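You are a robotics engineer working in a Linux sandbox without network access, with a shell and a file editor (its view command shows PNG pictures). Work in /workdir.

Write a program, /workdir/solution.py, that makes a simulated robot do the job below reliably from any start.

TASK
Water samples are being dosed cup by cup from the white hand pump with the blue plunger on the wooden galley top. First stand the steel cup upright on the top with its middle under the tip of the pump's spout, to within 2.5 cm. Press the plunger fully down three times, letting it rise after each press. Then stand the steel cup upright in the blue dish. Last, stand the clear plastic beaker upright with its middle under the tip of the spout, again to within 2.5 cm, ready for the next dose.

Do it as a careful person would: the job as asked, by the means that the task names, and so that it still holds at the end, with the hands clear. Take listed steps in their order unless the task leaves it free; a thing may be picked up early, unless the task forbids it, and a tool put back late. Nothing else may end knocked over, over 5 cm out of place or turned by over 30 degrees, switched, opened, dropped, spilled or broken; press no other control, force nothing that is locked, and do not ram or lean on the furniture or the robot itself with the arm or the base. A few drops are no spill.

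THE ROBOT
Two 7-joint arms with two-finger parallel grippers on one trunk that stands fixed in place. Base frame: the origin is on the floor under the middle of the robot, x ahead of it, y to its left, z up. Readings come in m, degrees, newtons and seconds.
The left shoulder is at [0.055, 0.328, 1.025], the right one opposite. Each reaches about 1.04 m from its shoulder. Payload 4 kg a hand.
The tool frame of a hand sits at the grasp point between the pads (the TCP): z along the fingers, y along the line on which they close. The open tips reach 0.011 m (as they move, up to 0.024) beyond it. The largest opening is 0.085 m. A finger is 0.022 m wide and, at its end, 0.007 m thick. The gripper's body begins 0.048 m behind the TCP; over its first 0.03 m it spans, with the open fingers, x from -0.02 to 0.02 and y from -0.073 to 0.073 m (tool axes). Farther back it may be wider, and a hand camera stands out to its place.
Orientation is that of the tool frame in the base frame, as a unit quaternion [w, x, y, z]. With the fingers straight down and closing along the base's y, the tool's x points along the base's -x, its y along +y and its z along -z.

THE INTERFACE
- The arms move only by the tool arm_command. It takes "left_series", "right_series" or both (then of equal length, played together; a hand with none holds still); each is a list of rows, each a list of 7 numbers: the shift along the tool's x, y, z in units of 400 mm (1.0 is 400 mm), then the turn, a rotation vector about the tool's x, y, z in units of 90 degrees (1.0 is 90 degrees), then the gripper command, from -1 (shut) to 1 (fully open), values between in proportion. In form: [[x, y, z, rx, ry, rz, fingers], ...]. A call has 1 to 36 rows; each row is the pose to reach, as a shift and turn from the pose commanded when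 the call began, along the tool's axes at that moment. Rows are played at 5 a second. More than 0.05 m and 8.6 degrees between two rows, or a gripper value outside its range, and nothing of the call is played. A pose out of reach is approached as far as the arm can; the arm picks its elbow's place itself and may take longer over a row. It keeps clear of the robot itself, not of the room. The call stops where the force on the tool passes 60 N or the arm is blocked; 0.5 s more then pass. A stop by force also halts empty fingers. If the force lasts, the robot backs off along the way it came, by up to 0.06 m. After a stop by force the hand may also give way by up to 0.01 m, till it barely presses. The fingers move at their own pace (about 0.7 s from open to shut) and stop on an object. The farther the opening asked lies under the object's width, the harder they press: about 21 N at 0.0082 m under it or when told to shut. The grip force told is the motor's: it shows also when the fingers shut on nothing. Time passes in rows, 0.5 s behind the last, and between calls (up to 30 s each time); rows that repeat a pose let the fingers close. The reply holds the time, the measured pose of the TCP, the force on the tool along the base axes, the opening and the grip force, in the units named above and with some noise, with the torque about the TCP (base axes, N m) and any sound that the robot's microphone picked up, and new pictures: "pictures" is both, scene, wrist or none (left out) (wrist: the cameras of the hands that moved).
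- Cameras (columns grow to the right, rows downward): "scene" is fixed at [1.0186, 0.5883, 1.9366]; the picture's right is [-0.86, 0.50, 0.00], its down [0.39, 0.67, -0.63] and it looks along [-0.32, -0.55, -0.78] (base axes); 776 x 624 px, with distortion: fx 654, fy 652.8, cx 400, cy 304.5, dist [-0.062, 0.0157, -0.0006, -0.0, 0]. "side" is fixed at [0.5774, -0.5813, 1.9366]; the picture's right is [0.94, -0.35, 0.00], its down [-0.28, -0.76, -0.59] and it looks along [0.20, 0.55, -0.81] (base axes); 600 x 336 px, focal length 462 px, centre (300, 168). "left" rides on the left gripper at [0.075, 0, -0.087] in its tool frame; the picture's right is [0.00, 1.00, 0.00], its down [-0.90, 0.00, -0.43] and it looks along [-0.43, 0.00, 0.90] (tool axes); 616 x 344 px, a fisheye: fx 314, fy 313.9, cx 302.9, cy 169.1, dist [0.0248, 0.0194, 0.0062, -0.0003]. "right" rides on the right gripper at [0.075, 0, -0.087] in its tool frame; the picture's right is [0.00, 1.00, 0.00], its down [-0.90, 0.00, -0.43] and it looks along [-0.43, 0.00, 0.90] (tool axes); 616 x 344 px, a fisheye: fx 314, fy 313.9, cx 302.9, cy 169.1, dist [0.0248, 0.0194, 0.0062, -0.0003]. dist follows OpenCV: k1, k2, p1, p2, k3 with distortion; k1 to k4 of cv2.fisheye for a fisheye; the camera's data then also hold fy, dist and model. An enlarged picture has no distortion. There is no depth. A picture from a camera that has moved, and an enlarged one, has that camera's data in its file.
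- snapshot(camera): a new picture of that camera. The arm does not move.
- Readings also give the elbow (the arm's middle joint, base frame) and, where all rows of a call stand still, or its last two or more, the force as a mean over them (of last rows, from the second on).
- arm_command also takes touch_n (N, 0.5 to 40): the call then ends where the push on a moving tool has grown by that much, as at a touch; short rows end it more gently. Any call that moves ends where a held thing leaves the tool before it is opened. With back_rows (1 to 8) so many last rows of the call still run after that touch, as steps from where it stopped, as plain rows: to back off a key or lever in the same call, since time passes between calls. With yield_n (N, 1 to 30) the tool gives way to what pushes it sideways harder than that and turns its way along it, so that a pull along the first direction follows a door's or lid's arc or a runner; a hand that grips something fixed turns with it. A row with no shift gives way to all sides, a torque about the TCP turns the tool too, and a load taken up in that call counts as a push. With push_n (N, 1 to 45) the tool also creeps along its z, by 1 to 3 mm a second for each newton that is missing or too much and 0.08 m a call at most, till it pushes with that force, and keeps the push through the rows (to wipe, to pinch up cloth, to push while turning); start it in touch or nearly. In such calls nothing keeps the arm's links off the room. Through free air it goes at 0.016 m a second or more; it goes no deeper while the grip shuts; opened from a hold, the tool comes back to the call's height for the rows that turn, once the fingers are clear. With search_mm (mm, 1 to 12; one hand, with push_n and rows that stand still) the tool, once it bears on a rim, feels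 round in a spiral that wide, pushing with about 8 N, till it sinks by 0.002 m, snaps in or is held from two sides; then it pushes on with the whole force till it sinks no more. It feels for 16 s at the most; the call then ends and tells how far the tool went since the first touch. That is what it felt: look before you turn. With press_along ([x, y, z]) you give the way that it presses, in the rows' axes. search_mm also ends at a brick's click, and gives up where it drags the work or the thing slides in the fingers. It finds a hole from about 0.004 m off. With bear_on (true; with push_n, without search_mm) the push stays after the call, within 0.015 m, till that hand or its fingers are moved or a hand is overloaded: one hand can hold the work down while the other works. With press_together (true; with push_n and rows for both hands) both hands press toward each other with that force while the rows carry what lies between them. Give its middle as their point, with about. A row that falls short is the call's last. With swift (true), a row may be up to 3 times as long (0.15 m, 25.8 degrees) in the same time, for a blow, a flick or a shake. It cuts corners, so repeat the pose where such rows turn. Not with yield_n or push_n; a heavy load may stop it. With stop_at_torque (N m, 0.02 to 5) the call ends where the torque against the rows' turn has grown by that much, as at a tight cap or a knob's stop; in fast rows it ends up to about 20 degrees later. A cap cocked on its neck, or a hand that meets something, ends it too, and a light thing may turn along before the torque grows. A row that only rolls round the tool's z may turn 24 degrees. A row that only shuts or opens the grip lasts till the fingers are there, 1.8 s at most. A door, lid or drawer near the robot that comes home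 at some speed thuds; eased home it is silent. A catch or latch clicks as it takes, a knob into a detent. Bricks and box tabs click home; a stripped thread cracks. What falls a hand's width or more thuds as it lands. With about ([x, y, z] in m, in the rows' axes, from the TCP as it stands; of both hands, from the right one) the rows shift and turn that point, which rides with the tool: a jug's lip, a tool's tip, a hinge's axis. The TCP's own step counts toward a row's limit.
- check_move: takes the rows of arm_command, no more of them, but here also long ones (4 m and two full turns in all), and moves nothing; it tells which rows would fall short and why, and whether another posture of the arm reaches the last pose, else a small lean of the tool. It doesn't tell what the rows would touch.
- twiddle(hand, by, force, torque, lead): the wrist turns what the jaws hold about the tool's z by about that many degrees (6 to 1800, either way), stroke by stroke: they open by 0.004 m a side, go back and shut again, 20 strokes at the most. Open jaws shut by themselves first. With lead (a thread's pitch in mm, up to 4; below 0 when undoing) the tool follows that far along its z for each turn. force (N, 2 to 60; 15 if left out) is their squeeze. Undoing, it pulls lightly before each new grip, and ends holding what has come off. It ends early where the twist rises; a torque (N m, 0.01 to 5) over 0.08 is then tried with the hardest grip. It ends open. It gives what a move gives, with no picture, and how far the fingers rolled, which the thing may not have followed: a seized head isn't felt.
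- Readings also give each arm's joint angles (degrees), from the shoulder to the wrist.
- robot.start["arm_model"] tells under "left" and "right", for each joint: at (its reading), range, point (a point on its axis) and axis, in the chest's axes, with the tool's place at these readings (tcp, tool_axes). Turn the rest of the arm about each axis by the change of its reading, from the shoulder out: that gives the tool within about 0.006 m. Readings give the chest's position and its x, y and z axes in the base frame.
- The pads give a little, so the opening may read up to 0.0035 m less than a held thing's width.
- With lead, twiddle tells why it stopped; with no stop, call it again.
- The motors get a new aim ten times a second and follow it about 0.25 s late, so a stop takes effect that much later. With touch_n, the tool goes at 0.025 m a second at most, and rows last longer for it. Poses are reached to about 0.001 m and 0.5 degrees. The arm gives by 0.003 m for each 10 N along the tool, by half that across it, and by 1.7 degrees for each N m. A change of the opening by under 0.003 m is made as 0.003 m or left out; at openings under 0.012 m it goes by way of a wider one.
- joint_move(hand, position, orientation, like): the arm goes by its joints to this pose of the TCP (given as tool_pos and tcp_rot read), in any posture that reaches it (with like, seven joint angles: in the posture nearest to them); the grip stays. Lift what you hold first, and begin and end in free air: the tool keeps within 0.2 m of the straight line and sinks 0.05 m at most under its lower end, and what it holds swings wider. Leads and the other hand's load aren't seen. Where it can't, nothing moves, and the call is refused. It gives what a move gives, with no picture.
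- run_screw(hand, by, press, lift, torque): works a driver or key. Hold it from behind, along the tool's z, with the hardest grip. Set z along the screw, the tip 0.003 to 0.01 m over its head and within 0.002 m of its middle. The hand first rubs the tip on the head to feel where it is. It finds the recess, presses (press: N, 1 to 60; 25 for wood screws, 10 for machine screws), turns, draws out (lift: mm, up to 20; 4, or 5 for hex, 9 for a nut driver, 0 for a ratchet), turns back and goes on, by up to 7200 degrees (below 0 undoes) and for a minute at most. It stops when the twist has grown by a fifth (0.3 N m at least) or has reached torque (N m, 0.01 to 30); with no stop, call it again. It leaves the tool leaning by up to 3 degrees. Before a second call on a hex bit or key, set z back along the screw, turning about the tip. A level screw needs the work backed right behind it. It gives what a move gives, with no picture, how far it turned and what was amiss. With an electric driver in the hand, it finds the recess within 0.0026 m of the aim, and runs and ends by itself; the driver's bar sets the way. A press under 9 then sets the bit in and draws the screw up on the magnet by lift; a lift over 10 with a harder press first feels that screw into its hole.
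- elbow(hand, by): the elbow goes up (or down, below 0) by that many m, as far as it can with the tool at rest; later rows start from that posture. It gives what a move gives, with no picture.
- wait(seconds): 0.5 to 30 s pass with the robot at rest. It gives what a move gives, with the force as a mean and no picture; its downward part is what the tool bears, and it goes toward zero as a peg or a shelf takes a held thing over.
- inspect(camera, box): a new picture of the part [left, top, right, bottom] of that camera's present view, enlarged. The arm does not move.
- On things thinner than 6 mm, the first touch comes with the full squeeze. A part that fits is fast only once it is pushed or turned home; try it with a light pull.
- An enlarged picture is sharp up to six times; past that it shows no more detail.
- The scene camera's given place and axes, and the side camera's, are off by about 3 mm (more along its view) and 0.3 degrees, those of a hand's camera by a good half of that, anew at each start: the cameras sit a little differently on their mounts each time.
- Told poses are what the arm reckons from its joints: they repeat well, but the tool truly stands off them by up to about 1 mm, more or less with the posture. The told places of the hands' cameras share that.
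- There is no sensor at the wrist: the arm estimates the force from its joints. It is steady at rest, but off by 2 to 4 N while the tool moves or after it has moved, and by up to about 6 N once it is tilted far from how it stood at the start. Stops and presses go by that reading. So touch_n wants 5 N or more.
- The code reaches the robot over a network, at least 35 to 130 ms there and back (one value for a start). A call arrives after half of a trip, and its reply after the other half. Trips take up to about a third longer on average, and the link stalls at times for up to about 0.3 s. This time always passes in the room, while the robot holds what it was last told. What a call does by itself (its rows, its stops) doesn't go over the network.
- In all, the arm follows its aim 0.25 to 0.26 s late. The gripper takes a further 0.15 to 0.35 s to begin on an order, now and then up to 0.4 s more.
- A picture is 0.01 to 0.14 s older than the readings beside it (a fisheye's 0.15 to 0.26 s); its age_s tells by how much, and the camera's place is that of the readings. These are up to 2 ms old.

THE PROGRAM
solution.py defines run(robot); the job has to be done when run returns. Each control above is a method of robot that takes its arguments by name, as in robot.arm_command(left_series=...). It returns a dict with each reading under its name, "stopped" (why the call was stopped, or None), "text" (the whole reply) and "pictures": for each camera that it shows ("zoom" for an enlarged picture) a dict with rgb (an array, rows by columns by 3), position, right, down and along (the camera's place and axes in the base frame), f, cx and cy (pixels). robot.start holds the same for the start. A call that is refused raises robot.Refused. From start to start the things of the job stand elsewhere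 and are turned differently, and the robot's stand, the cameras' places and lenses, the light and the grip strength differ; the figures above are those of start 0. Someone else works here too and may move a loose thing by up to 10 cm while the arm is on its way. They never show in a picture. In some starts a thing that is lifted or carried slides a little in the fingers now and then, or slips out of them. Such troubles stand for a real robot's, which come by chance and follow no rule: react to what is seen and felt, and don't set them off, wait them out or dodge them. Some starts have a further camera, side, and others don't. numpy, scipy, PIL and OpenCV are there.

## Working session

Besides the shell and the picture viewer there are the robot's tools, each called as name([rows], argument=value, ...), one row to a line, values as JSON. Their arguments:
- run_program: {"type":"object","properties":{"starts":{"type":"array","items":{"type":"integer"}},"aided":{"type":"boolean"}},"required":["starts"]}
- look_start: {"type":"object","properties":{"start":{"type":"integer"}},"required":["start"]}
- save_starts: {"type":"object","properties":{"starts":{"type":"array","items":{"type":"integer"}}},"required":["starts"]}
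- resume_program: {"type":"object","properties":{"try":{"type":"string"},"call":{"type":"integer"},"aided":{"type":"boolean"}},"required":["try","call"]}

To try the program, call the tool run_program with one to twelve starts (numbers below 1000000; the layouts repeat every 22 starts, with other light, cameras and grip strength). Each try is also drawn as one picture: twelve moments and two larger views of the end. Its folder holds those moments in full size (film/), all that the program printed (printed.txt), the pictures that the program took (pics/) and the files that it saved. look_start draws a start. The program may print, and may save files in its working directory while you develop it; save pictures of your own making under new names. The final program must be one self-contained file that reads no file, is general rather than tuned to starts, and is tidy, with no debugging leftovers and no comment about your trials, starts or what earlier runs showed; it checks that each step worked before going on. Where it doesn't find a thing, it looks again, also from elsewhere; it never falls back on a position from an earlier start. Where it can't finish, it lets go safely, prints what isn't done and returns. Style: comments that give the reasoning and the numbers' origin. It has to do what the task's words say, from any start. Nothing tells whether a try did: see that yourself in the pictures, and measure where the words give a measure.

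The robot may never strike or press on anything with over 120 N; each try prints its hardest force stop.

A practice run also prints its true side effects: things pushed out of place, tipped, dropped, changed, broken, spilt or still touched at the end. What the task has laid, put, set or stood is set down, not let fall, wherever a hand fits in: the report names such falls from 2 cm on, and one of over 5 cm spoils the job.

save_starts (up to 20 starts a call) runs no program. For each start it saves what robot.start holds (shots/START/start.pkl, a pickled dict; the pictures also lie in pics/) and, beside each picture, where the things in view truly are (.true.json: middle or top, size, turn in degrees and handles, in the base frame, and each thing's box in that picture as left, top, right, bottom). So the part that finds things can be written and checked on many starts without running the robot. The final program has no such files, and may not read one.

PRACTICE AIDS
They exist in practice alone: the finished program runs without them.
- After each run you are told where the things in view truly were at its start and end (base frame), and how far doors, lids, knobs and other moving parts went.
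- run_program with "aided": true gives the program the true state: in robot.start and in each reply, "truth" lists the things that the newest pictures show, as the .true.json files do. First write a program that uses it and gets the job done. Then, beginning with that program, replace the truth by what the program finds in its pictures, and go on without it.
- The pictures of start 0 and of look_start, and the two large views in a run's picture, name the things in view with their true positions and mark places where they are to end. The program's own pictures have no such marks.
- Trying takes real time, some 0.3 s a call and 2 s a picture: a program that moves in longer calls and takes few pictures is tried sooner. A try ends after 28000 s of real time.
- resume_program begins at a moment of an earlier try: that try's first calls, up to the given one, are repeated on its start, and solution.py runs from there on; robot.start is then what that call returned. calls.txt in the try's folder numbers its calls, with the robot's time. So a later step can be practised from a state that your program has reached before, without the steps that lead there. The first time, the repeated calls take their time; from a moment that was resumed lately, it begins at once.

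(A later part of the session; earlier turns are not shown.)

run_program(starts=[0,13,15,20], aided=true)

```text
start 0: the program ran to its end; ended at 359 s after 284 calls; force stops 0; side effects: none; picture: runs/028_start0/film.png
truly, at the start (base frame, m): steel cup middle [0.862, 0.055, 0.94], turned -42.0 degrees; galley top top [0.78, 0.07, 0.9], turned -90.0 degrees; galley pump plunger middle [0.96, -0.25, 1.084], slid to -0.0 (shut 0.0, open 0.03); weighing dish middle [0.708, 0.257, 0.917], turned -115.0 degrees; mixing beaker middle [0.611, 0.057, 0.938], turned -175.0 degrees; filter cleaning crank middle [0.443, -0.518, 1.125], turned to 0.0 degrees (shut 0.0, open 360.0); cross screwdriver middle [0.776, -0.464, 0.955], turned -176.0 degrees; tape measure middle [0.696, -0.642, 0.973], turned 175.0 degrees; spanner middle [0.807, -0.56, 0.944], turned 175.0 degrees
truly, at the end (base frame, m): steel cup middle [0.71, 0.258, 0.944], turned -43.0 degrees; galley top top [0.78, 0.07, 0.9], turned -90.0 degrees; galley pump plunger middle [0.96, -0.25, 1.084], slid to -0.0 (shut 0.0, open 0.03); weighing dish middle [0.708, 0.257, 0.917], turned -115.0 degrees; mixing beaker middle [0.862, -0.25, 0.938], turned 146.0 degrees; cross screwdriver middle [0.776, -0.464, 0.955], turned -176.0 degrees; filter cleaning crank middle [0.443, -0.518, 1.125], turned to 0.0 degrees (shut 0.0, open 360.0); spanner middle [0.807, -0.56, 0.944], turned 175.0 degrees
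truly, parts that move: galley pump plunger slides from 0 (shut) to 30 (open) mm: -0 at the start, -0 to 30 on the way, -0 at the end; filter cleaning crank turns from 0 (shut) to 360 (open) degrees: 0 at the start, 0 to 0 on the way, 0 at the end; cutlery drawer slides from 0 (shut) to 320 (open) mm: 0 at the start, 0 to 0 on the way, 0 at the end; galley side flap turns from 0 (shut) to 90 (open) degrees: -0 at the start, -0 to -0 on the way, -0 at the end
Planning anew: forced over the wall.
Planning anew: the clear beaker isn't to be seen from here.
Done: the dosed cup stands in the dish and the beaker under the spout.
robot time 359.0 looks 51

start 13: the program ran to its end; ended at 346 s after 294 calls; force stops 0; side effects: none; picture: runs/028_start13/film.png
truly, at the start (base frame, m): steel cup middle [0.779, 0.064, 0.94], turned 89.0 degrees; galley top top [0.78, 0.02, 0.9], turned -90.0 degrees; galley pump plunger middle [0.96, -0.3, 1.084], slid to -0.0 (shut 0.0, open 0.03); weighing dish middle [0.719, 0.23, 0.917], turned 87.0 degrees; mixing beaker middle [0.697, -0.122, 0.938], turned -24.0 degrees; filter cleaning crank middle [0.443, -0.568, 1.125], turned to 0.0 degrees (shut 0.0, open 360.0); dust extractor start button middle [-0.02, -0.494, 1.11], slid to -0.0 (shut 0.0, open 0.005)
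truly, at the end (base frame, m): steel cup middle [0.719, 0.23, 0.944], turned 134.0 degrees; galley top top [0.78, 0.02, 0.9], turned -90.0 degrees; galley pump plunger middle [0.96, -0.3, 1.084], slid to -0.0 (shut 0.0, open 0.03); weighing dish middle [0.719, 0.23, 0.917], turned 87.0 degrees; mixing beaker middle [0.863, -0.301, 0.938], turned -39.0 degrees; cross screwdriver middle [0.776, -0.514, 0.955], turned -176.0 degrees; filter cleaning crank middle [0.443, -0.568, 1.125], turned to 0.0 degrees (shut 0.0, open 360.0); spanner middle [0.807, -0.61, 0.944], turned 175.0 degrees
truly, parts that move: galley pump plunger slides from 0 (shut) to 30 (open) mm: -0 at the start, -0 to 30 on the way, -0 at the end; filter cleaning crank turns from 0 (shut) to 360 (open) degrees: 0 at the start, 0 to 0 on the way, 0 at the end; dust extractor start button slides from 0 (shut) to 5 (open) mm: -0 at the start, -0 to -0 on the way, -0 at the end; cutlery drawer slides from 0 (shut) to 320 (open) mm: 0 at the start, 0 to 0 on the way, 0 at the end; galley side flap turns from 0 (shut) to 90 (open) degrees: -0 at the start, -0 to -0 on the way, -0 at the end
Planning anew: forced over the wall.
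Done: the dosed cup stands in the dish and the beaker under the spout.
robot time 345.8 looks 56

start 15: the program ran to its end; ended at 361 s after 313 calls; force stops 0; side effects: none; picture: runs/028_start15/film.png
truly, at the start (base frame, m): steel cup middle [0.683, -0.179, 0.94], turned 175.0 degrees; galley top top [0.78, 0.02, 0.9], turned -90.0 degrees; galley pump plunger middle [0.96, -0.3, 1.084], slid to -0.0 (shut 0.0, open 0.03); weighing dish middle [0.827, 0.151, 0.917], turned -157.0 degrees; mixing beaker middle [0.587, -0.29, 0.938], turned -161.0 degrees; filter cleaning crank middle [0.443, -0.568, 1.125], turned to 0.0 degrees (shut 0.0, open 360.0); dust extractor start button middle [-0.02, -0.494, 1.11], slid to -0.0 (shut 0.0, open 0.005)
truly, at the end (base frame, m): steel cup middle [0.827, 0.149, 0.944], turned -137.0 degrees; galley top top [0.78, 0.02, 0.9], turned -90.0 degrees; galley pump plunger middle [0.96, -0.3, 1.084], slid to -0.0 (shut 0.0, open 0.03); weighing dish middle [0.827, 0.151, 0.917], turned -157.0 degrees; mixing beaker middle [0.861, -0.302, 0.938], turned -154.0 degrees; cross screwdriver middle [0.776, -0.514, 0.955], turned -176.0 degrees; filter cleaning crank middle [0.443, -0.568, 1.125], turned to 0.0 degrees (shut 0.0, open 360.0); spanner middle [0.807, -0.61, 0.944], turned 175.0 degrees
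truly, parts that move: galley pump plunger slides from 0 (shut) to 30 (open) mm: -0 at the start, -0 to 30 on the way, -0 at the end; filter cleaning crank turns from 0 (shut) to 360 (open) degrees: 0 at the start, 0 to 0 on the way, 0 at the end; dust extractor start button slides from 0 (shut) to 5 (open) mm: -0 at the start, -0 to -0 on the way, -0 at the end; cutlery drawer slides from 0 (shut) to 320 (open) mm: 0 at the start, 0 to 0 on the way, 0 at the end; galley side flap turns from 0 (shut) to 90 (open) degrees: -0 at the start, -0 to -0 on the way, -0 at the end; dust extractor stop button slides from 0 (shut) to 5 (open) mm: -0 at the start, -0 to -0 on the way, -0 at the end
Planning anew: forced over the wall.
Done: the dosed cup stands in the dish and the beaker under the spout.
robot time 361.2 looks 59

start 20: the program ran to its end; ended at 417 s after 323 calls; force stops 0; side effects: none; picture: runs/028_start20/film.png
truly, at the start (base frame, m): steel cup middle [0.686, -0.105, 0.94], turned -14.0 degrees; galley top top [0.78, 0.02, 0.9], turned -90.0 degrees; galley pump plunger middle [0.96, -0.3, 1.084], slid to -0.0 (shut 0.0, open 0.03); weighing dish middle [0.911, 0.172, 0.917], turned -87.0 degrees; mixing beaker middle [0.805, -0.143, 0.938], turned -70.0 degrees; filter cleaning crank middle [0.443, -0.568, 1.125], turned to 0.0 degrees (shut 0.0, open 360.0); dust extractor start button middle [-0.02, -0.494, 1.11], slid to -0.0 (shut 0.0, open 0.005)
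truly, at the end (base frame, m): steel cup middle [0.914, 0.174, 0.944], turned 17.0 degrees; galley top top [0.78, 0.02, 0.9], turned -90.0 degrees; galley pump plunger middle [0.96, -0.3, 1.084], slid to -0.0 (shut 0.0, open 0.03); weighing dish middle [0.911, 0.172, 0.917], turned -87.0 degrees; mixing beaker middle [0.862, -0.299, 0.938], turned -81.0 degrees; cross screwdriver middle [0.776, -0.514, 0.955], turned -176.0 degrees; filter cleaning crank middle [0.443, -0.568, 1.125], turned to 0.0 degrees (shut 0.0, open 360.0); spanner middle [0.807, -0.61, 0.944], turned 175.0 degrees
truly, parts that move: galley pump plunger slides from 0 (shut) to 30 (open) mm: -0 at the start, -0 to 30 on the way, -0 at the end; filter cleaning crank turns from 0 (shut) to 360 (open) degrees: 0 at the start, 0 to 0 on the way, 0 at the end; dust extractor start button slides from 0 (shut) to 5 (open) mm: -0 at the start, -0 to -0 on the way, -0 at the end; cutlery drawer slides from 0 (shut) to 320 (open) mm: 0 at the start, 0 to 0 on the way, 0 at the end; galley side flap turns from 0 (shut) to 90 (open) degrees: -0 at the start, -0 to -0 on the way, -0 at the end
Planning anew: the steel cup has slid in the fingers.
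Planning anew: forced over the wall.
Done: the dosed cup stands in the dish and the beaker under the spout.
robot time 416.6 looks 60
```

```bash
cd /workdir && cat build.sh && wc -l src/* && cat src/00_head.py
```

```text
#!/bin/sh
cd /workdir/src; cat 00_head.py 20_eyes.py 30_plan.py 40_arm.py 50_job.py $1 > ../solution.py; python -m pyflakes ../solution.py 2>/dev/null; python -c "import ast;ast.parse(open('/workdir/solution.py').read())"
  126 src/00_head.py
  465 src/20_eyes.py
  486 src/30_plan.py
  114 src/40_arm.py
  328 src/50_job.py
   24 src/aided_eyes.py
   66 src/dev_tail.py
   20 src/force_tail.py
   86 src/tmp_tail.py
 1715 total
"""Dose a steel cup at the galley pump, stand it in the dish, and put the beaker under the spout.

Things are found by fitting their known outlines to the pictures. The spout leaves no room for a
hand above a vessel, so both are taken from the side, with the fingers dipped and the hand's camera
on top. Every move is first played through on a model of the arm, the hand and what is on the top.

Lengths are in m, angles in radians. A "stance" of the hand is [x, y, z, heading, dip]. A thing's
"pose" is [x, y, turn]; a vessel has no turn, and its third number is its lift over the top.
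"""
import contextlib
import itertools
from dataclasses import dataclass

import cv2
import numpy as np
from scipy.spatial.transform import Rotation

# Sizes of the furniture and the things, measured in close and enlarged pictures.
TOP_Z = 0.900                          # the galley top over the floor
TOP_HALF = np.array([0.39, 0.24])      # half its length and depth
CAP_R, CAP_Z, CAP_THICK = 0.022, 1.095, 0.014      # the plunger's blue cap, raised
STROKE = 0.030                         # the plunger's travel
BARREL_R, BARREL_Z = 0.020, 1.035
PLATE_HALF, PLATE_Z = 0.035, 0.906     # the pump's square foot
SPOUT_R = 0.0065
SPOUT = np.array([[0.020, 1.020], [0.082, 1.032], [0.093, 1.025], [0.100, 1.011]])  # (out, z)
DISH_HALF, DISH_Z = np.array([0.06, 0.08]), 0.935
DISH_TAPER, DISH_FLOOR = 0.005, 0.004  # how far its walls lean out, and its floor's thickness


@dataclass(frozen=True)
class Vessel:
    """A slightly conical cup: the radii of its foot and rim, and its height."""
    name: str
    foot: float
    rim: float
    height: float

    def __str__(self):
        return self.name


CUP = Vessel("steel cup", 0.030, 0.036, 0.080)
BEAKER = Vessel("clear beaker", 0.030, 0.040, 0.075)
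DISH, PUMP, CAP, TOP = "blue dish", "pump", "plunger", "galley top"
THINGS = (PUMP, DISH, CUP, BEAKER)     # from the plainest to the faintest


class Upset(Exception):
    """A step didn't go as planned; the hand is to be cleared and the step planned anew."""


class Moved(Exception):
    """Things aren't where the plan has them; it's to be made anew."""


class GiveUp(Exception):
    """The job can't be carried on safely."""


# ------------------------------------------------------------------------------------ geometry

CIRCLE = np.linspace(0, 2 * np.pi, 24, endpoint=False)


def unit(angle):
    return np.stack([np.cos(angle), np.sin(angle)], -1)


def bearing(vector):
    return np.arctan2(vector[1], vector[0])


def wrap(angle):
    return (angle + np.pi) % (2 * np.pi) - np.pi


def length(vectors):
    return np.linalg.norm(vectors, axis=-1)


def apart(a, b):
    """The distance between two poses or points, seen from above."""
    return length(a[..., :2] - b[..., :2])


def grid(*axes):
    return np.stack(np.meshgrid(*axes, indexing="ij"), -1).reshape(-1, len(axes))


def lifted(flat, z):
    return np.concatenate([flat, np.broadcast_to(z, flat.shape[:-1])[..., None]], -1)


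def to_local(points, pose):
    """The x and y of points in the frame of a pose."""
    return (points[..., :2] - pose[:2]) @ unit(np.array([pose[2], pose[2] + np.pi / 2])).T


def to_base(local, poses):
    """Points given by x and y in the frames of many poses, in one row for each pose."""
    ahead, left = unit(poses[:, 2:3]), unit(poses[:, 2:3] + np.pi / 2)
    return poses[:, None, :2] + local[..., :1] * ahead + local[..., 1:2] * left


def within(points, pose, half):
    """Whether points lie over a rectangle of these half sizes."""
    return (abs(to_local(points, pose)) <= half).all(-1)


def ring(poses, radius, z, angles=CIRCLE):
    return lifted(poses[:, None, :2] + radius * unit(angles), z)


def spout_tip(pump):
    return pump[:2] + SPOUT[-1, 0] * unit(pump[2])


def floor_at(spots, places):
    """The lift of a vessel that stands at these spots: on the top, or on the dish's floor."""
    return DISH_FLOOR * (DISH in places and within(spots, places[DISH], DISH_HALF))


def change(thing, pose, other):
    """How far a thing's outline differs between two poses."""
    return apart(pose, other) + (thing == DISH) * DISH_HALF[1] * abs(np.sin(pose[2] - other[2]))
```

```bash
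cd /workdir && cat src/20_eyes.py
```

```text
# -------------------------------------------------------------------------------------- seeing

PEDESTAL = 10          # added to each colour, it keeps the grain of near-black pixels small


class View:
    """A picture as logarithms of its colours, whose differences don't depend on the exposure."""

    def __init__(self, name, picture):
        self.name, self.camera = name, picture
        self.eye = np.array(picture["position"], float)
        self.axes = np.array([picture[axis] for axis in ("right", "down", "along")], float)
        logs = np.log(picture["rgb"].astype(np.float32) + PEDESTAL)
        self.logs = cv2.GaussianBlur(logs, (0, 0), 0.7)

    def project(self, points):
        camera = self.camera
        x, y, z = np.moveaxis((points - self.eye) @ self.axes.T, -1, 0)
        off_axis = np.hypot(x, y) + 1e-9
        angle = np.arctan2(off_axis, z)
        if camera.get("model") == "fisheye":
            radius = angle * np.polyval([*camera["dist"][::-1], 1], angle ** 2)
        else:
            radius = np.tan(np.minimum(angle, 1.2))      # 69 degrees is outside these pictures
            radius = radius * np.polyval([*camera.get("dist", [0, 0])[1::-1], 1], radius ** 2)
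        scale = radius / off_axis
        return np.stack([camera["cx"] + camera["f"] * x * scale,
                         camera["cy"] + camera.get("fy", camera["f"]) * y * scale], -1)

    def colours(self, points):
        """The colours at a table of points; NaN where they're hidden or outside the picture."""
        return cv2.remap(self.logs, self.project(points).astype(np.float32), None,
                         cv2.INTER_LINEAR, borderValue=(np.nan,) * 3)

    def hide(self, bodies):
        """Blank out convex bodies, each given by its points."""
        for points in bodies:
            if ((points - self.eye) @ self.axes[2]).min() > 0:
                pixels = np.clip(self.project(points), -5000, 5000).round().astype(np.int32)
                cv2.fillConvexPoly(self.logs, cv2.convexHull(pixels), (np.nan,) * 3)

    def pixel_size(self, pose):
        return length(waist(pose) - self.eye) / self.camera["f"]

    def error(self, pose):
        """How far off a fit may be: three pixels, drawn out where the view is a grazing one."""
        ray = self.eye - waist(pose)
        return 3 * self.pixel_size(pose) * length(ray) / ray[2]


def waist(pose):
    """A point at about the height of the things' outlines."""
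    return np.r_[pose[:2], TOP_Z + 0.07]


def resect(view, landmarks):
    """Where a fixed camera really is, by least squares: its rays miss the landmarks by some
    0.003 m, and its told place is off by some 0.008 m across its view and 0.02 m along it."""
    along = np.outer(view.axes[2], view.axes[2])
    terms = [((np.eye(3) - along) / 0.008 ** 2 + along / 0.02 ** 2, view.eye)]
    terms += [((np.eye(3) - np.outer(ray, ray)) / 0.003 ** 2, point) for point, ray in landmarks]
    return np.linalg.solve(sum(weight for weight, _ in terms),
                           sum(weight @ point for weight, point in terms))


def warmth(logs):
    """Red over blue: about 0.4 for the pine top, 0.1 for white and steel, -1 for blue plastic."""
    return logs[..., 0] - logs[..., 2]


def light(logs):
    return logs[..., 1]


# Evidence, of which -1 to 1 counts, that a material begins between two colours: one just inside
# an outline, one just outside. Each divisor is about half of the material's usual step.

def pine_edge(inside, outside):
    step = (light(inside) - light(outside) + warmth(inside) - warmth(outside)) / 0.3
    return np.where(warmth(inside) < 0.15, -0.5, step)


def blue_edge(inside, outside):
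    """Blue against blue counts a little, since a blue cart may be what's behind."""
    blue_in, blue_out = (np.clip((0.1 - warmth(side)) / 0.5, 0, 1) for side in (inside, outside))
    return 1.3 * blue_in - 0.8 * blue_out - 0.3


def pale_edge(inside, outside):
    """White and polished parts are cooler than the pine, and much lighter than all else."""
    step = np.maximum((warmth(outside) - warmth(inside)) / 0.15,
                      (light(inside) - light(outside) - 0.3) / 0.4)
    return np.where(warmth(inside) < -0.45, -0.5, step)


def steel_edge(inside, outside):
    """The cup's mouth is dark or else grey: cooler than the pine, and less blue than the dish."""
    step = np.maximum((light(outside) - light(inside)) / 0.6,
                      (abs(warmth(outside) - warmth(inside)) - 0.13) / 0.35)
    return np.where(np.exp(inside[..., 2]) - np.exp(inside[..., 0]) > 70, -0.5, step)


def veil_edge(inside, outside):
    """Clear plastic lays a grey veil: it dims pine or cools it, and lightens what's dark.

    Across the pine's own grain red changes by half of what blue does; that much is discounted.
    Where a bright picture clips the red, the green has to show the dimming.
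    """
    red, green, blue = np.moveaxis(inside - outside, -1, 0)
    step = np.maximum((blue / 2 - red) / 0.05, (blue - red) / 0.12)
    on_pine = (warmth(outside) > 0.1) & (light(outside) > np.log(100 + PEDESTAL))
    return np.where(outside[..., 0] > np.log(248 + PEDESTAL), np.maximum(step, -green / 0.05),
                    np.where(on_pine, step, red / 0.15))


def cone_outline(poses, eye, foot, rim, low, high, count):
    """An upright cone's outline: its near foot, sides and far rim, in evenly spaced points."""
    facing, away = bearing((eye[:2] - poses[:, :2]).T)[:, None], apart(eye, poses)[:, None] + 1e-9
    at_eye = foot + (rim - foot) * (eye[2] - low) / (high - low)
    flank = np.arccos(np.clip(at_eye / away, -1, 1))           # where the sides are, from the front
    side = (high - low) * np.sin(flank) * away / np.hypot(away, eye[2] - low) + 1e-9
    steps = np.linspace(-1, 1, 2 * count + 1)[1::2]
    along = abs(steps) * (flank * foot + side + (np.pi - flank) * rim) - flank * foot
    share = np.clip(along / side, 0, 1)
    angle = flank + np.minimum(along, 0) / foot + np.maximum(along - side, 0) / rim
    return ring(poses, (foot + share * (rim - foot))[..., None], low + share * (high - low),
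                facing + np.sign(steps) * angle)


def tube_outline(axis, eye, radius):
    across = np.cross(np.gradient(axis, axis=1), axis - eye)
    across *= max(radius, 0) / length(across)[..., None]
    return np.concatenate([axis + across, axis - across], 1)


def box_outline(poses, eye, half, low, high, count, taper=0):
    """A box's outline: the foot of each wall that faces the eye, and the top of the others."""
    along, parts = np.linspace(-0.8, 0.8, count), []
    for axis, sign in itertools.product((0, 1), (-1, 1)):
        side = np.roll(np.c_[np.full(count, sign), along], axis, 1)
        top = lifted(to_base(side * half, poses), high)
        foot = lifted(to_base(side * (half - taper), poses), low)
        normal = lifted(sign * (high - low) * unit(poses[:, 2:3] + axis * np.pi / 2), -taper)
        parts.append(np.where(((eye - top) * normal).sum(-1, keepdims=True) > 0, foot, top))
    return np.concatenate(parts, 1)


def spout_axis(poses):
    out = np.linspace(BARREL_R + 0.01, SPOUT[-1, 0], 9)
    return lifted(to_base(np.c_[out, 0 * out], poses), np.interp(out, *SPOUT.T))


def outlines(thing, poses, eye, grow):
    """A thing's outlines at many poses, with its sizes grown a little, and their materials."""
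    if thing == TOP:
        return [(pine_edge, box_outline(poses, eye, TOP_HALF + grow, TOP_Z, TOP_Z, 12))]
    if thing == DISH:
        return [(blue_edge, box_outline(poses, eye, DISH_HALF + grow, TOP_Z + 0.002, DISH_Z, 7,
                                        DISH_TAPER))]
    if thing == PUMP:
        barrel = lifted(np.repeat(poses[:, None, :2], 5, 1), np.linspace(0.93, BARREL_Z - 0.01, 5))
        return [*outlines(CAP, poses * [1, 1, 0], eye, grow),
                (pale_edge, box_outline(poses, eye, PLATE_HALF + grow, TOP_Z, PLATE_Z, 4)),
                (pale_edge, tube_outline(barrel, eye, BARREL_R + grow)),
                (pale_edge, tube_outline(spout_axis(poses), eye, SPOUT_R + grow))]
    lift = poses[:, 2:3]
    if thing == CAP:
        radius, top = CAP_R + grow, CAP_Z + lift
        return [(blue_edge, cone_outline(poses, eye, radius, radius, top - CAP_THICK, top, 14))]
    if thing == CUP:                       # its outside mirrors the top, so only its mouth counts
        return [(steel_edge, ring(poses, CUP.rim - 0.0025 + grow, TOP_Z + lift + CUP.height))]
    return [(veil_edge, cone_outline(poses, eye, thing.foot + grow, thing.rim + grow,
                                     TOP_Z + lift, TOP_Z + lift + thing.height, 40))]


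def bodies(thing, pose):
    """Convex pieces that together cover a thing, with 0.004 m to spare."""
    poses = pose[None]

    def box(half, high):
        corners = to_base(grid((-1, 1), (-1, 1)) * (half + 0.004), poses)[0]
        return np.vstack([lifted(corners, TOP_Z), lifted(corners, high)])

    def cone(foot, rim, low, high):
        return np.vstack([ring(poses, foot + 0.004, low)[0], ring(poses, rim + 0.004, high)[0]])

    if thing == DISH:
        return [box(DISH_HALF, DISH_Z)]
    if thing != PUMP:
        return [cone(thing.foot, thing.rim, TOP_Z + pose[2], TOP_Z + pose[2] + thing.height)]
    axis, cube = spout_axis(poses)[0], grid(*[(-1, 1)] * 3) * SPOUT_R
    return [cone(BARREL_R, CAP_R, TOP_Z, CAP_Z), box(PLATE_HALF, PLATE_Z),
            *(np.vstack([a + cube, b + cube]) for a, b in zip(axis, axis[1:]))]


def finger_bodies(arm):
    """Each finger's tip and knuckle, as far as the hand's own camera sees them."""
    (position, axes), inner = arm.pose, arm.width / 2 - 0.003
    tip = [(inner, 0.015), (inner + 0.012, 0.015), (inner, -0.03), (inner + 0.019, -0.03)]
    knuckle = [(inner + 0.019, -0.022), (0.076, -0.045), (inner, -0.03), (0.02, -0.07), (0.076, -0.07)]
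    return [position + np.array([[x, side * y, z] for y, z in part for x in (-0.012, 0.013)]) @ axes.T
            for side in (-1, 1) for part in (tip, knuckle)]


def finger_offset(view, arm):
    """How far to the tool's +y the open fingers seem to be, if both stand against a light ground.

    The camera can sit 0.003 m off its told place, which is all that the beaker has to spare.
    """
    position, axes = arm.pose
    across = arm.width / 2 + np.arange(-0.007, 0.007, 0.0002)
    edges = []
    for side in (-1, 1):
        pad = grid([-0.011], side * across, np.linspace(-0.015, 0.003, 8))    # over its lower edge
        shade = light(view.colours((position + pad @ axes.T).reshape(len(across), -1, 3)))
        shade = np.exp(shade).mean(1)
        fall = shade[:-6] - shade[6:]
        if not (fall.max() > 40 and shade[0] > 2.5 * shade[-15]):
            return None
        edges.append(side * across[fall.argmax() + 3])
    return np.mean(edges)


def match(view, thing, poses, slack):
    """For each pose, the mean evidence of edges within some slack, and the share that's in sight."""
    if len(poses) > 4000:
        return np.hstack([match(view, thing, half, slack) for half in np.array_split(poses, 2)])
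    evidence = []
    for (edge, inner), (_, outer) in zip(*(outlines(thing, poses, view.eye, sign * slack)
                                           for sign in (-1, 1))):
        inside, outside = view.colours(inner), view.colours(outer)
        hidden = np.isnan(inside + outside)[..., 0]
        evidence.append(np.where(hidden, np.nan, np.clip(edge(inside, outside), -1, 1)))
    evidence = np.concatenate(evidence, 1)
    return np.array([np.nan_to_num(evidence).mean(1), np.isfinite(evidence).mean(1)])


# The turn that shifts a thing's outline by 1 m. The pump is bolted square to the top, whose long
# edges give its turn better than its own spout does.
TURN_RATE = {TOP: 1 / 0.4, DISH: 1 / 0.08}
CLUTTER = 0.35         # the evidence that grain and stains give to the best of many outlines
FOUND = 0.15           # the rating that counts as a sighting, and the head start of the old place
PUSHED = 0.13          # someone may move a thing by 0.1 m; farther off, it needs more evidence
CLEAR = 0.5            # the evidence from which one view's fit is trusted to the pixel


@dataclass
class Fit:
    """A thing's best pose in one view, the evidence for it, and the share that's in sight."""
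    view: View
    pose: np.ndarray
    evidence: float
    seen: float


def refine(view, thing, pose, coarse, freedom=None):
    """The best fit within three coarse steps of a pose; freedom scales its third number's steps."""
    pixel = view.pixel_size(pose)
    freedom = TURN_RATE.get(thing, 0) if freedom is None else freedom
    for step in (coarse, coarse / 2.5, coarse / 6):
        shifts, slack = step * np.arange(-3, 4), max(step, 1.2 * pixel, 0.001)
        poses = pose + grid(shifts, shifts, np.unique(shifts * freedom))
        score, _ = match(view, thing, poses, slack)
        # Poses within the slack of the true one score alike, so take the middle of the plateau.
        plateau = apart(poses, poses[score.argmax()]) < 2.1 * slack
        pose = np.average(poses, 0, plateau * np.exp((score - score.max()) / 0.02))
    # A camera's error in its own height shifts the tall pump's cap against its foot.
    slack = max(step, 1.6 * pixel, 0.004 if thing == PUMP else 0.002)
    return Fit(view, pose, *match(view, thing, pose[None], slack)[:, 0])


def examine(views, thing, pose, step):
    """Each view's own fit near a pose, since their cameras disagree by up to 0.02 m."""
    return [refine(view, thing, pose, max(step / 2, 0.005)) for view in views
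            if match(view, thing, pose[None], step)[1, 0] > 0.3]


def rating(fits):
    """The evidence of all views beyond that of clutter; a view of an empty place counts against."""
    return sum(fit.evidence - CLUTTER * fit.seen for fit in fits)


def search_poses(thing, places):
    """Everywhere that a thing may be, and the step between these poses."""
    if thing == TOP:
        poses = grid(np.arange(0.2, 1.1, 0.03), np.arange(-1, 1, 0.03), np.radians(range(0, 180, 6)))
        return poses[length(poses[:, :2]) < 1.1], 0.03       # within the arms' reach
    top, step = places[TOP], {DISH: 0.015, PUMP: 0.01}.get(thing, 0.007)
    spots = to_base(grid(*(np.arange(0.01 - half, half, step) for half in TOP_HALF)), top[None])[0]
    if thing == DISH:
        return np.vstack([lifted(spots, turn) for turn in np.radians(range(0, 180, 15))]), step
    if thing == PUMP:                                        # its spout points in over the top
        return lifted(spots, top[2] - np.copysign(np.pi / 2, to_local(spots, top)[:, 1])), step
    return lifted(spots, floor_at(spots, places)), step


def candidates(views, thing, places, count):
    """The fits at the best few poses that are well apart, by the evidence of all views together."""
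    poses, step = search_poses(thing, places)
    score = sum([1, -CLUTTER / 2] @ match(view, thing, poses, 0.9 * step) for view in views)
    for _ in range(count):
        best = poses[score.argmax()]
        turned = abs(np.sin(poses[:, 2] - best[2])) > 0.5
        score[(apart(poses, best) < 4 * step) & ~turned] = -np.inf
        yield examine(views, thing, best, step)


class Eyes:
    """Keeps the things' places up to date, from the fixed cameras and those of the hands."""

    def __init__(self, robot, arms):
        self.robot, self.arms = robot, {arm.side: arm for arm in arms}
        self.fixed = [name for name in ("scene", "side") if name in robot.start["pictures"]]
        self.places, self.errors = {}, {}
        self.offsets = {name: [] for name in self.arms}        # of each hand camera's place
        self.landmarks = {name: {} for name in self.fixed}     # points, and the rays to them
        self.latest = {}                   # each camera's newest picture
        self.in_hand = None                # the held vessel's pose in the frame of the stance

    def picture(self, name):
        self.latest[name] = self.robot.snapshot(camera=name)["pictures"][name]
        return self.latest[name]

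    def view(self, name, picture):
        """The view of a picture, with the camera's place put right as far as that is known."""
        view = View(name, picture)
        if name in self.arms:
            arm, offsets = self.arms[name], self.offsets[name]
            offset = finger_offset(view, arm) if arm.width > 0.083 else None
            offsets += [] if offset is None else [offset]
            view.eye -= np.median(offsets or [0]) * arm.pose[1][:, 1]
        else:
            view.eye = resect(view, self.landmarks[name].values())
        return view

    def views(self, pictures, held=None):
        """The views of some pictures, without the robot and what it holds."""
        views = [self.view(name, picture) for name, picture in pictures.items()]
        for view, arm in itertools.product(views, self.arms.values()):
            if view.name == arm.side:
                view.hide(finger_bodies(arm))
            else:
                centres, radii = arm.chain.balls(arm.posture[None])
                view.hide(centre + 1.15 * radius * unit(CIRCLE) @ view.axes[:2]
                          for centre, radius in zip(centres[0], radii))
            if held:
                view.hide(bodies(held, self.places[held]))
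        return views

    def error(self, fit):
        """A fit's likely error. A fixed camera adds 2 % of the way from its nearest landmark."""
        error = (fit.view.error(fit.pose) + 0.002) / max(fit.evidence, 0.1) ** 2
        if fit.view.name in self.fixed:
            landmarks = self.landmarks[fit.view.name].values()
            error += 0.02 * min([0.6] + [apart(point, fit.pose) for point, _ in landmarks])
        return error

    def best(self, fits):
        return min(fits, key=lambda fit: self.error(fit) + (fit.evidence < CLUTTER * fit.seen))

    def survey(self, pictures):
        """Find the top, and the things on it. The bench behind it is of the same wood, so of
        the best few rectangles the one is taken that also bears the pump and the dish."""
        views, choices = self.views(pictures), []
        for fits in filter(None, candidates(views, TOP, {}, 4)):
            top = max(fits, key=lambda fit: fit.evidence).pose
            borne = [max(map(rating, candidates(views, thing, {TOP: top}, 2))) for thing in (PUMP, DISH)]
            if max(borne) > FOUND:
                choices.append((rating(fits) + sum(borne), top))
        if choices:
            self.places[TOP] = max(choices, key=lambda choice: choice[0])[1]
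            self.read(pictures)

    def look(self, arm, held=None, wide=True):
        """Look from a hand and, if wide, from the fixed cameras; tells which saw each thing."""
        pictures = {name: self.picture(name) for name in [arm.side] + self.fixed * wide}
        if held:
            self.expect(held, held_pose(arm.stance))
        count = sum(map(len, self.landmarks.values()))
        sightings = self.read(pictures, held)
        if sum(map(len, self.landmarks.values())) > count:
            sightings = self.read(pictures, held)
        return sightings

    def expect(self, thing, pose):
        """Take a place on trust, until the thing is next seen."""
        self.places[thing], self.errors[thing] = pose, np.inf

    def read(self, pictures, held=None):
        """Find the things in order of their plainness, blanking each out for the faint beaker."""
        views, sightings = self.views(pictures, held), {}
        for thing in THINGS:
            if thing == BEAKER:
                for view, other in itertools.product(views, {PUMP, DISH, CUP} & set(self.places)):
                    view.hide(bodies(other, self.places[other]))
            fits = self.find(views, thing) if thing != held else None
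            if fits:
                sightings[thing] = {fit.view.name for fit in fits if rating([fit]) > 0}
                self.update(thing, self.best(fits))
                self.compare(self.best(fits), fits)
        return sightings

    def find(self, views, thing):
        """The fits of a thing where it was or, if it's loose and plainer there, somewhere else."""
        old, options = self.places.get(thing), []
        if old is not None:
            fits = examine(views, thing, old, 0.01)
            hidden = 1 - max((fit.seen for fit in fits), default=0)
            options.append((rating(fits) + FOUND + CLUTTER * hidden, fits))
        if old is None or options[0][0] < (FOUND if thing == PUMP else 1):
            for fits in filter(None, candidates(views, thing, self.places, 3)):
                far = old is not None and apart(fits[0].pose, old) > PUSHED
                options.append((rating(fits) - 2 * FOUND * far, fits))
        worth, fits = max(options, key=lambda option: option[0], default=(0, []))
        return fits if min(worth, rating(fits)) > FOUND else None

    def update(self, thing, fit):
        """A sighting replaces a finer one only if the two can't both be right."""
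        error, old = self.error(fit), self.errors.get(thing, np.inf)
        if error > 1.2 * old:
            if thing == PUMP or change(thing, fit.pose, self.places[thing]) < min(error, 0.02):
                return
        self.places[thing], self.errors[thing] = fit.pose, error

    def compare(self, close, fits):
        """A thing that a hand sees from close by is a landmark for the fixed cameras."""
        if close.view.name in self.arms and close.evidence > CLEAR and self.error(close) < 0.012:
            for fit in fits:
                if fit.view.name in self.fixed and fit.evidence > CLEAR:
                    ray = waist(fit.pose) - fit.view.eye
                    patch = tuple(np.round(close.pose[:2] / 0.08))     # one for each patch will do
                    self.landmarks[fit.view.name][patch] = waist(close.pose), ray / length(ray)

    def note_grip(self, arm, vessel):
        """Remember where the hand's camera sees a vessel that has just been taken."""
        view = self.view(arm.side, self.picture(arm.side))
        expected = held_pose(arm.stance)
        fit = refine(view, vessel, expected, 0.0015, 1)
        self.in_hand = np.r_[to_local(fit.pose, np.r_[expected[:2], arm.stance[3]]),
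                             fit.pose[2] - expected[2]]

    def has_slid(self, arm, vessel):
        """Whether the held vessel's outline fits clearly better 0.005 m or more from where it was.

        It turns about the line between the pads; that is its rim's shift at a tilt of 10 degrees.
        """
        view = self.view(arm.side, self.latest[arm.side])
        expected = held_pose(arm.stance)
        shifts = np.arange(-0.024, 0.0241, 0.0015)
        moves = self.in_hand + grid(shifts, [0], shifts[:-8])
        poses = lifted(to_base(moves[:, :2], np.r_[expected[:2], arm.stance[3]][None])[0],
                       expected[2] + moves[:, 2])
        score, _ = match(view, vessel, poses, 0.0015)
        stayed = length(moves - self.in_hand) < 0.005
        return score[~stayed].max() > score[stayed].max() + 0.08

    def plunger_is_down(self, arm):
        """Whether the cap fits clearly better 0.008 m or more under its raised height."""
        view = self.view(arm.side, self.latest[arm.side])
        lifts = np.arange(-STROKE, 0.005, 0.002)
        poses = lifted(np.tile(self.places[PUMP][:2], (len(lifts), 1)), lifts)
        score, _ = match(view, CAP, poses, 0.004)
        return score[lifts < -0.008].max() > max(score[lifts > -0.005].max() + 0.15, CLUTTER)
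```

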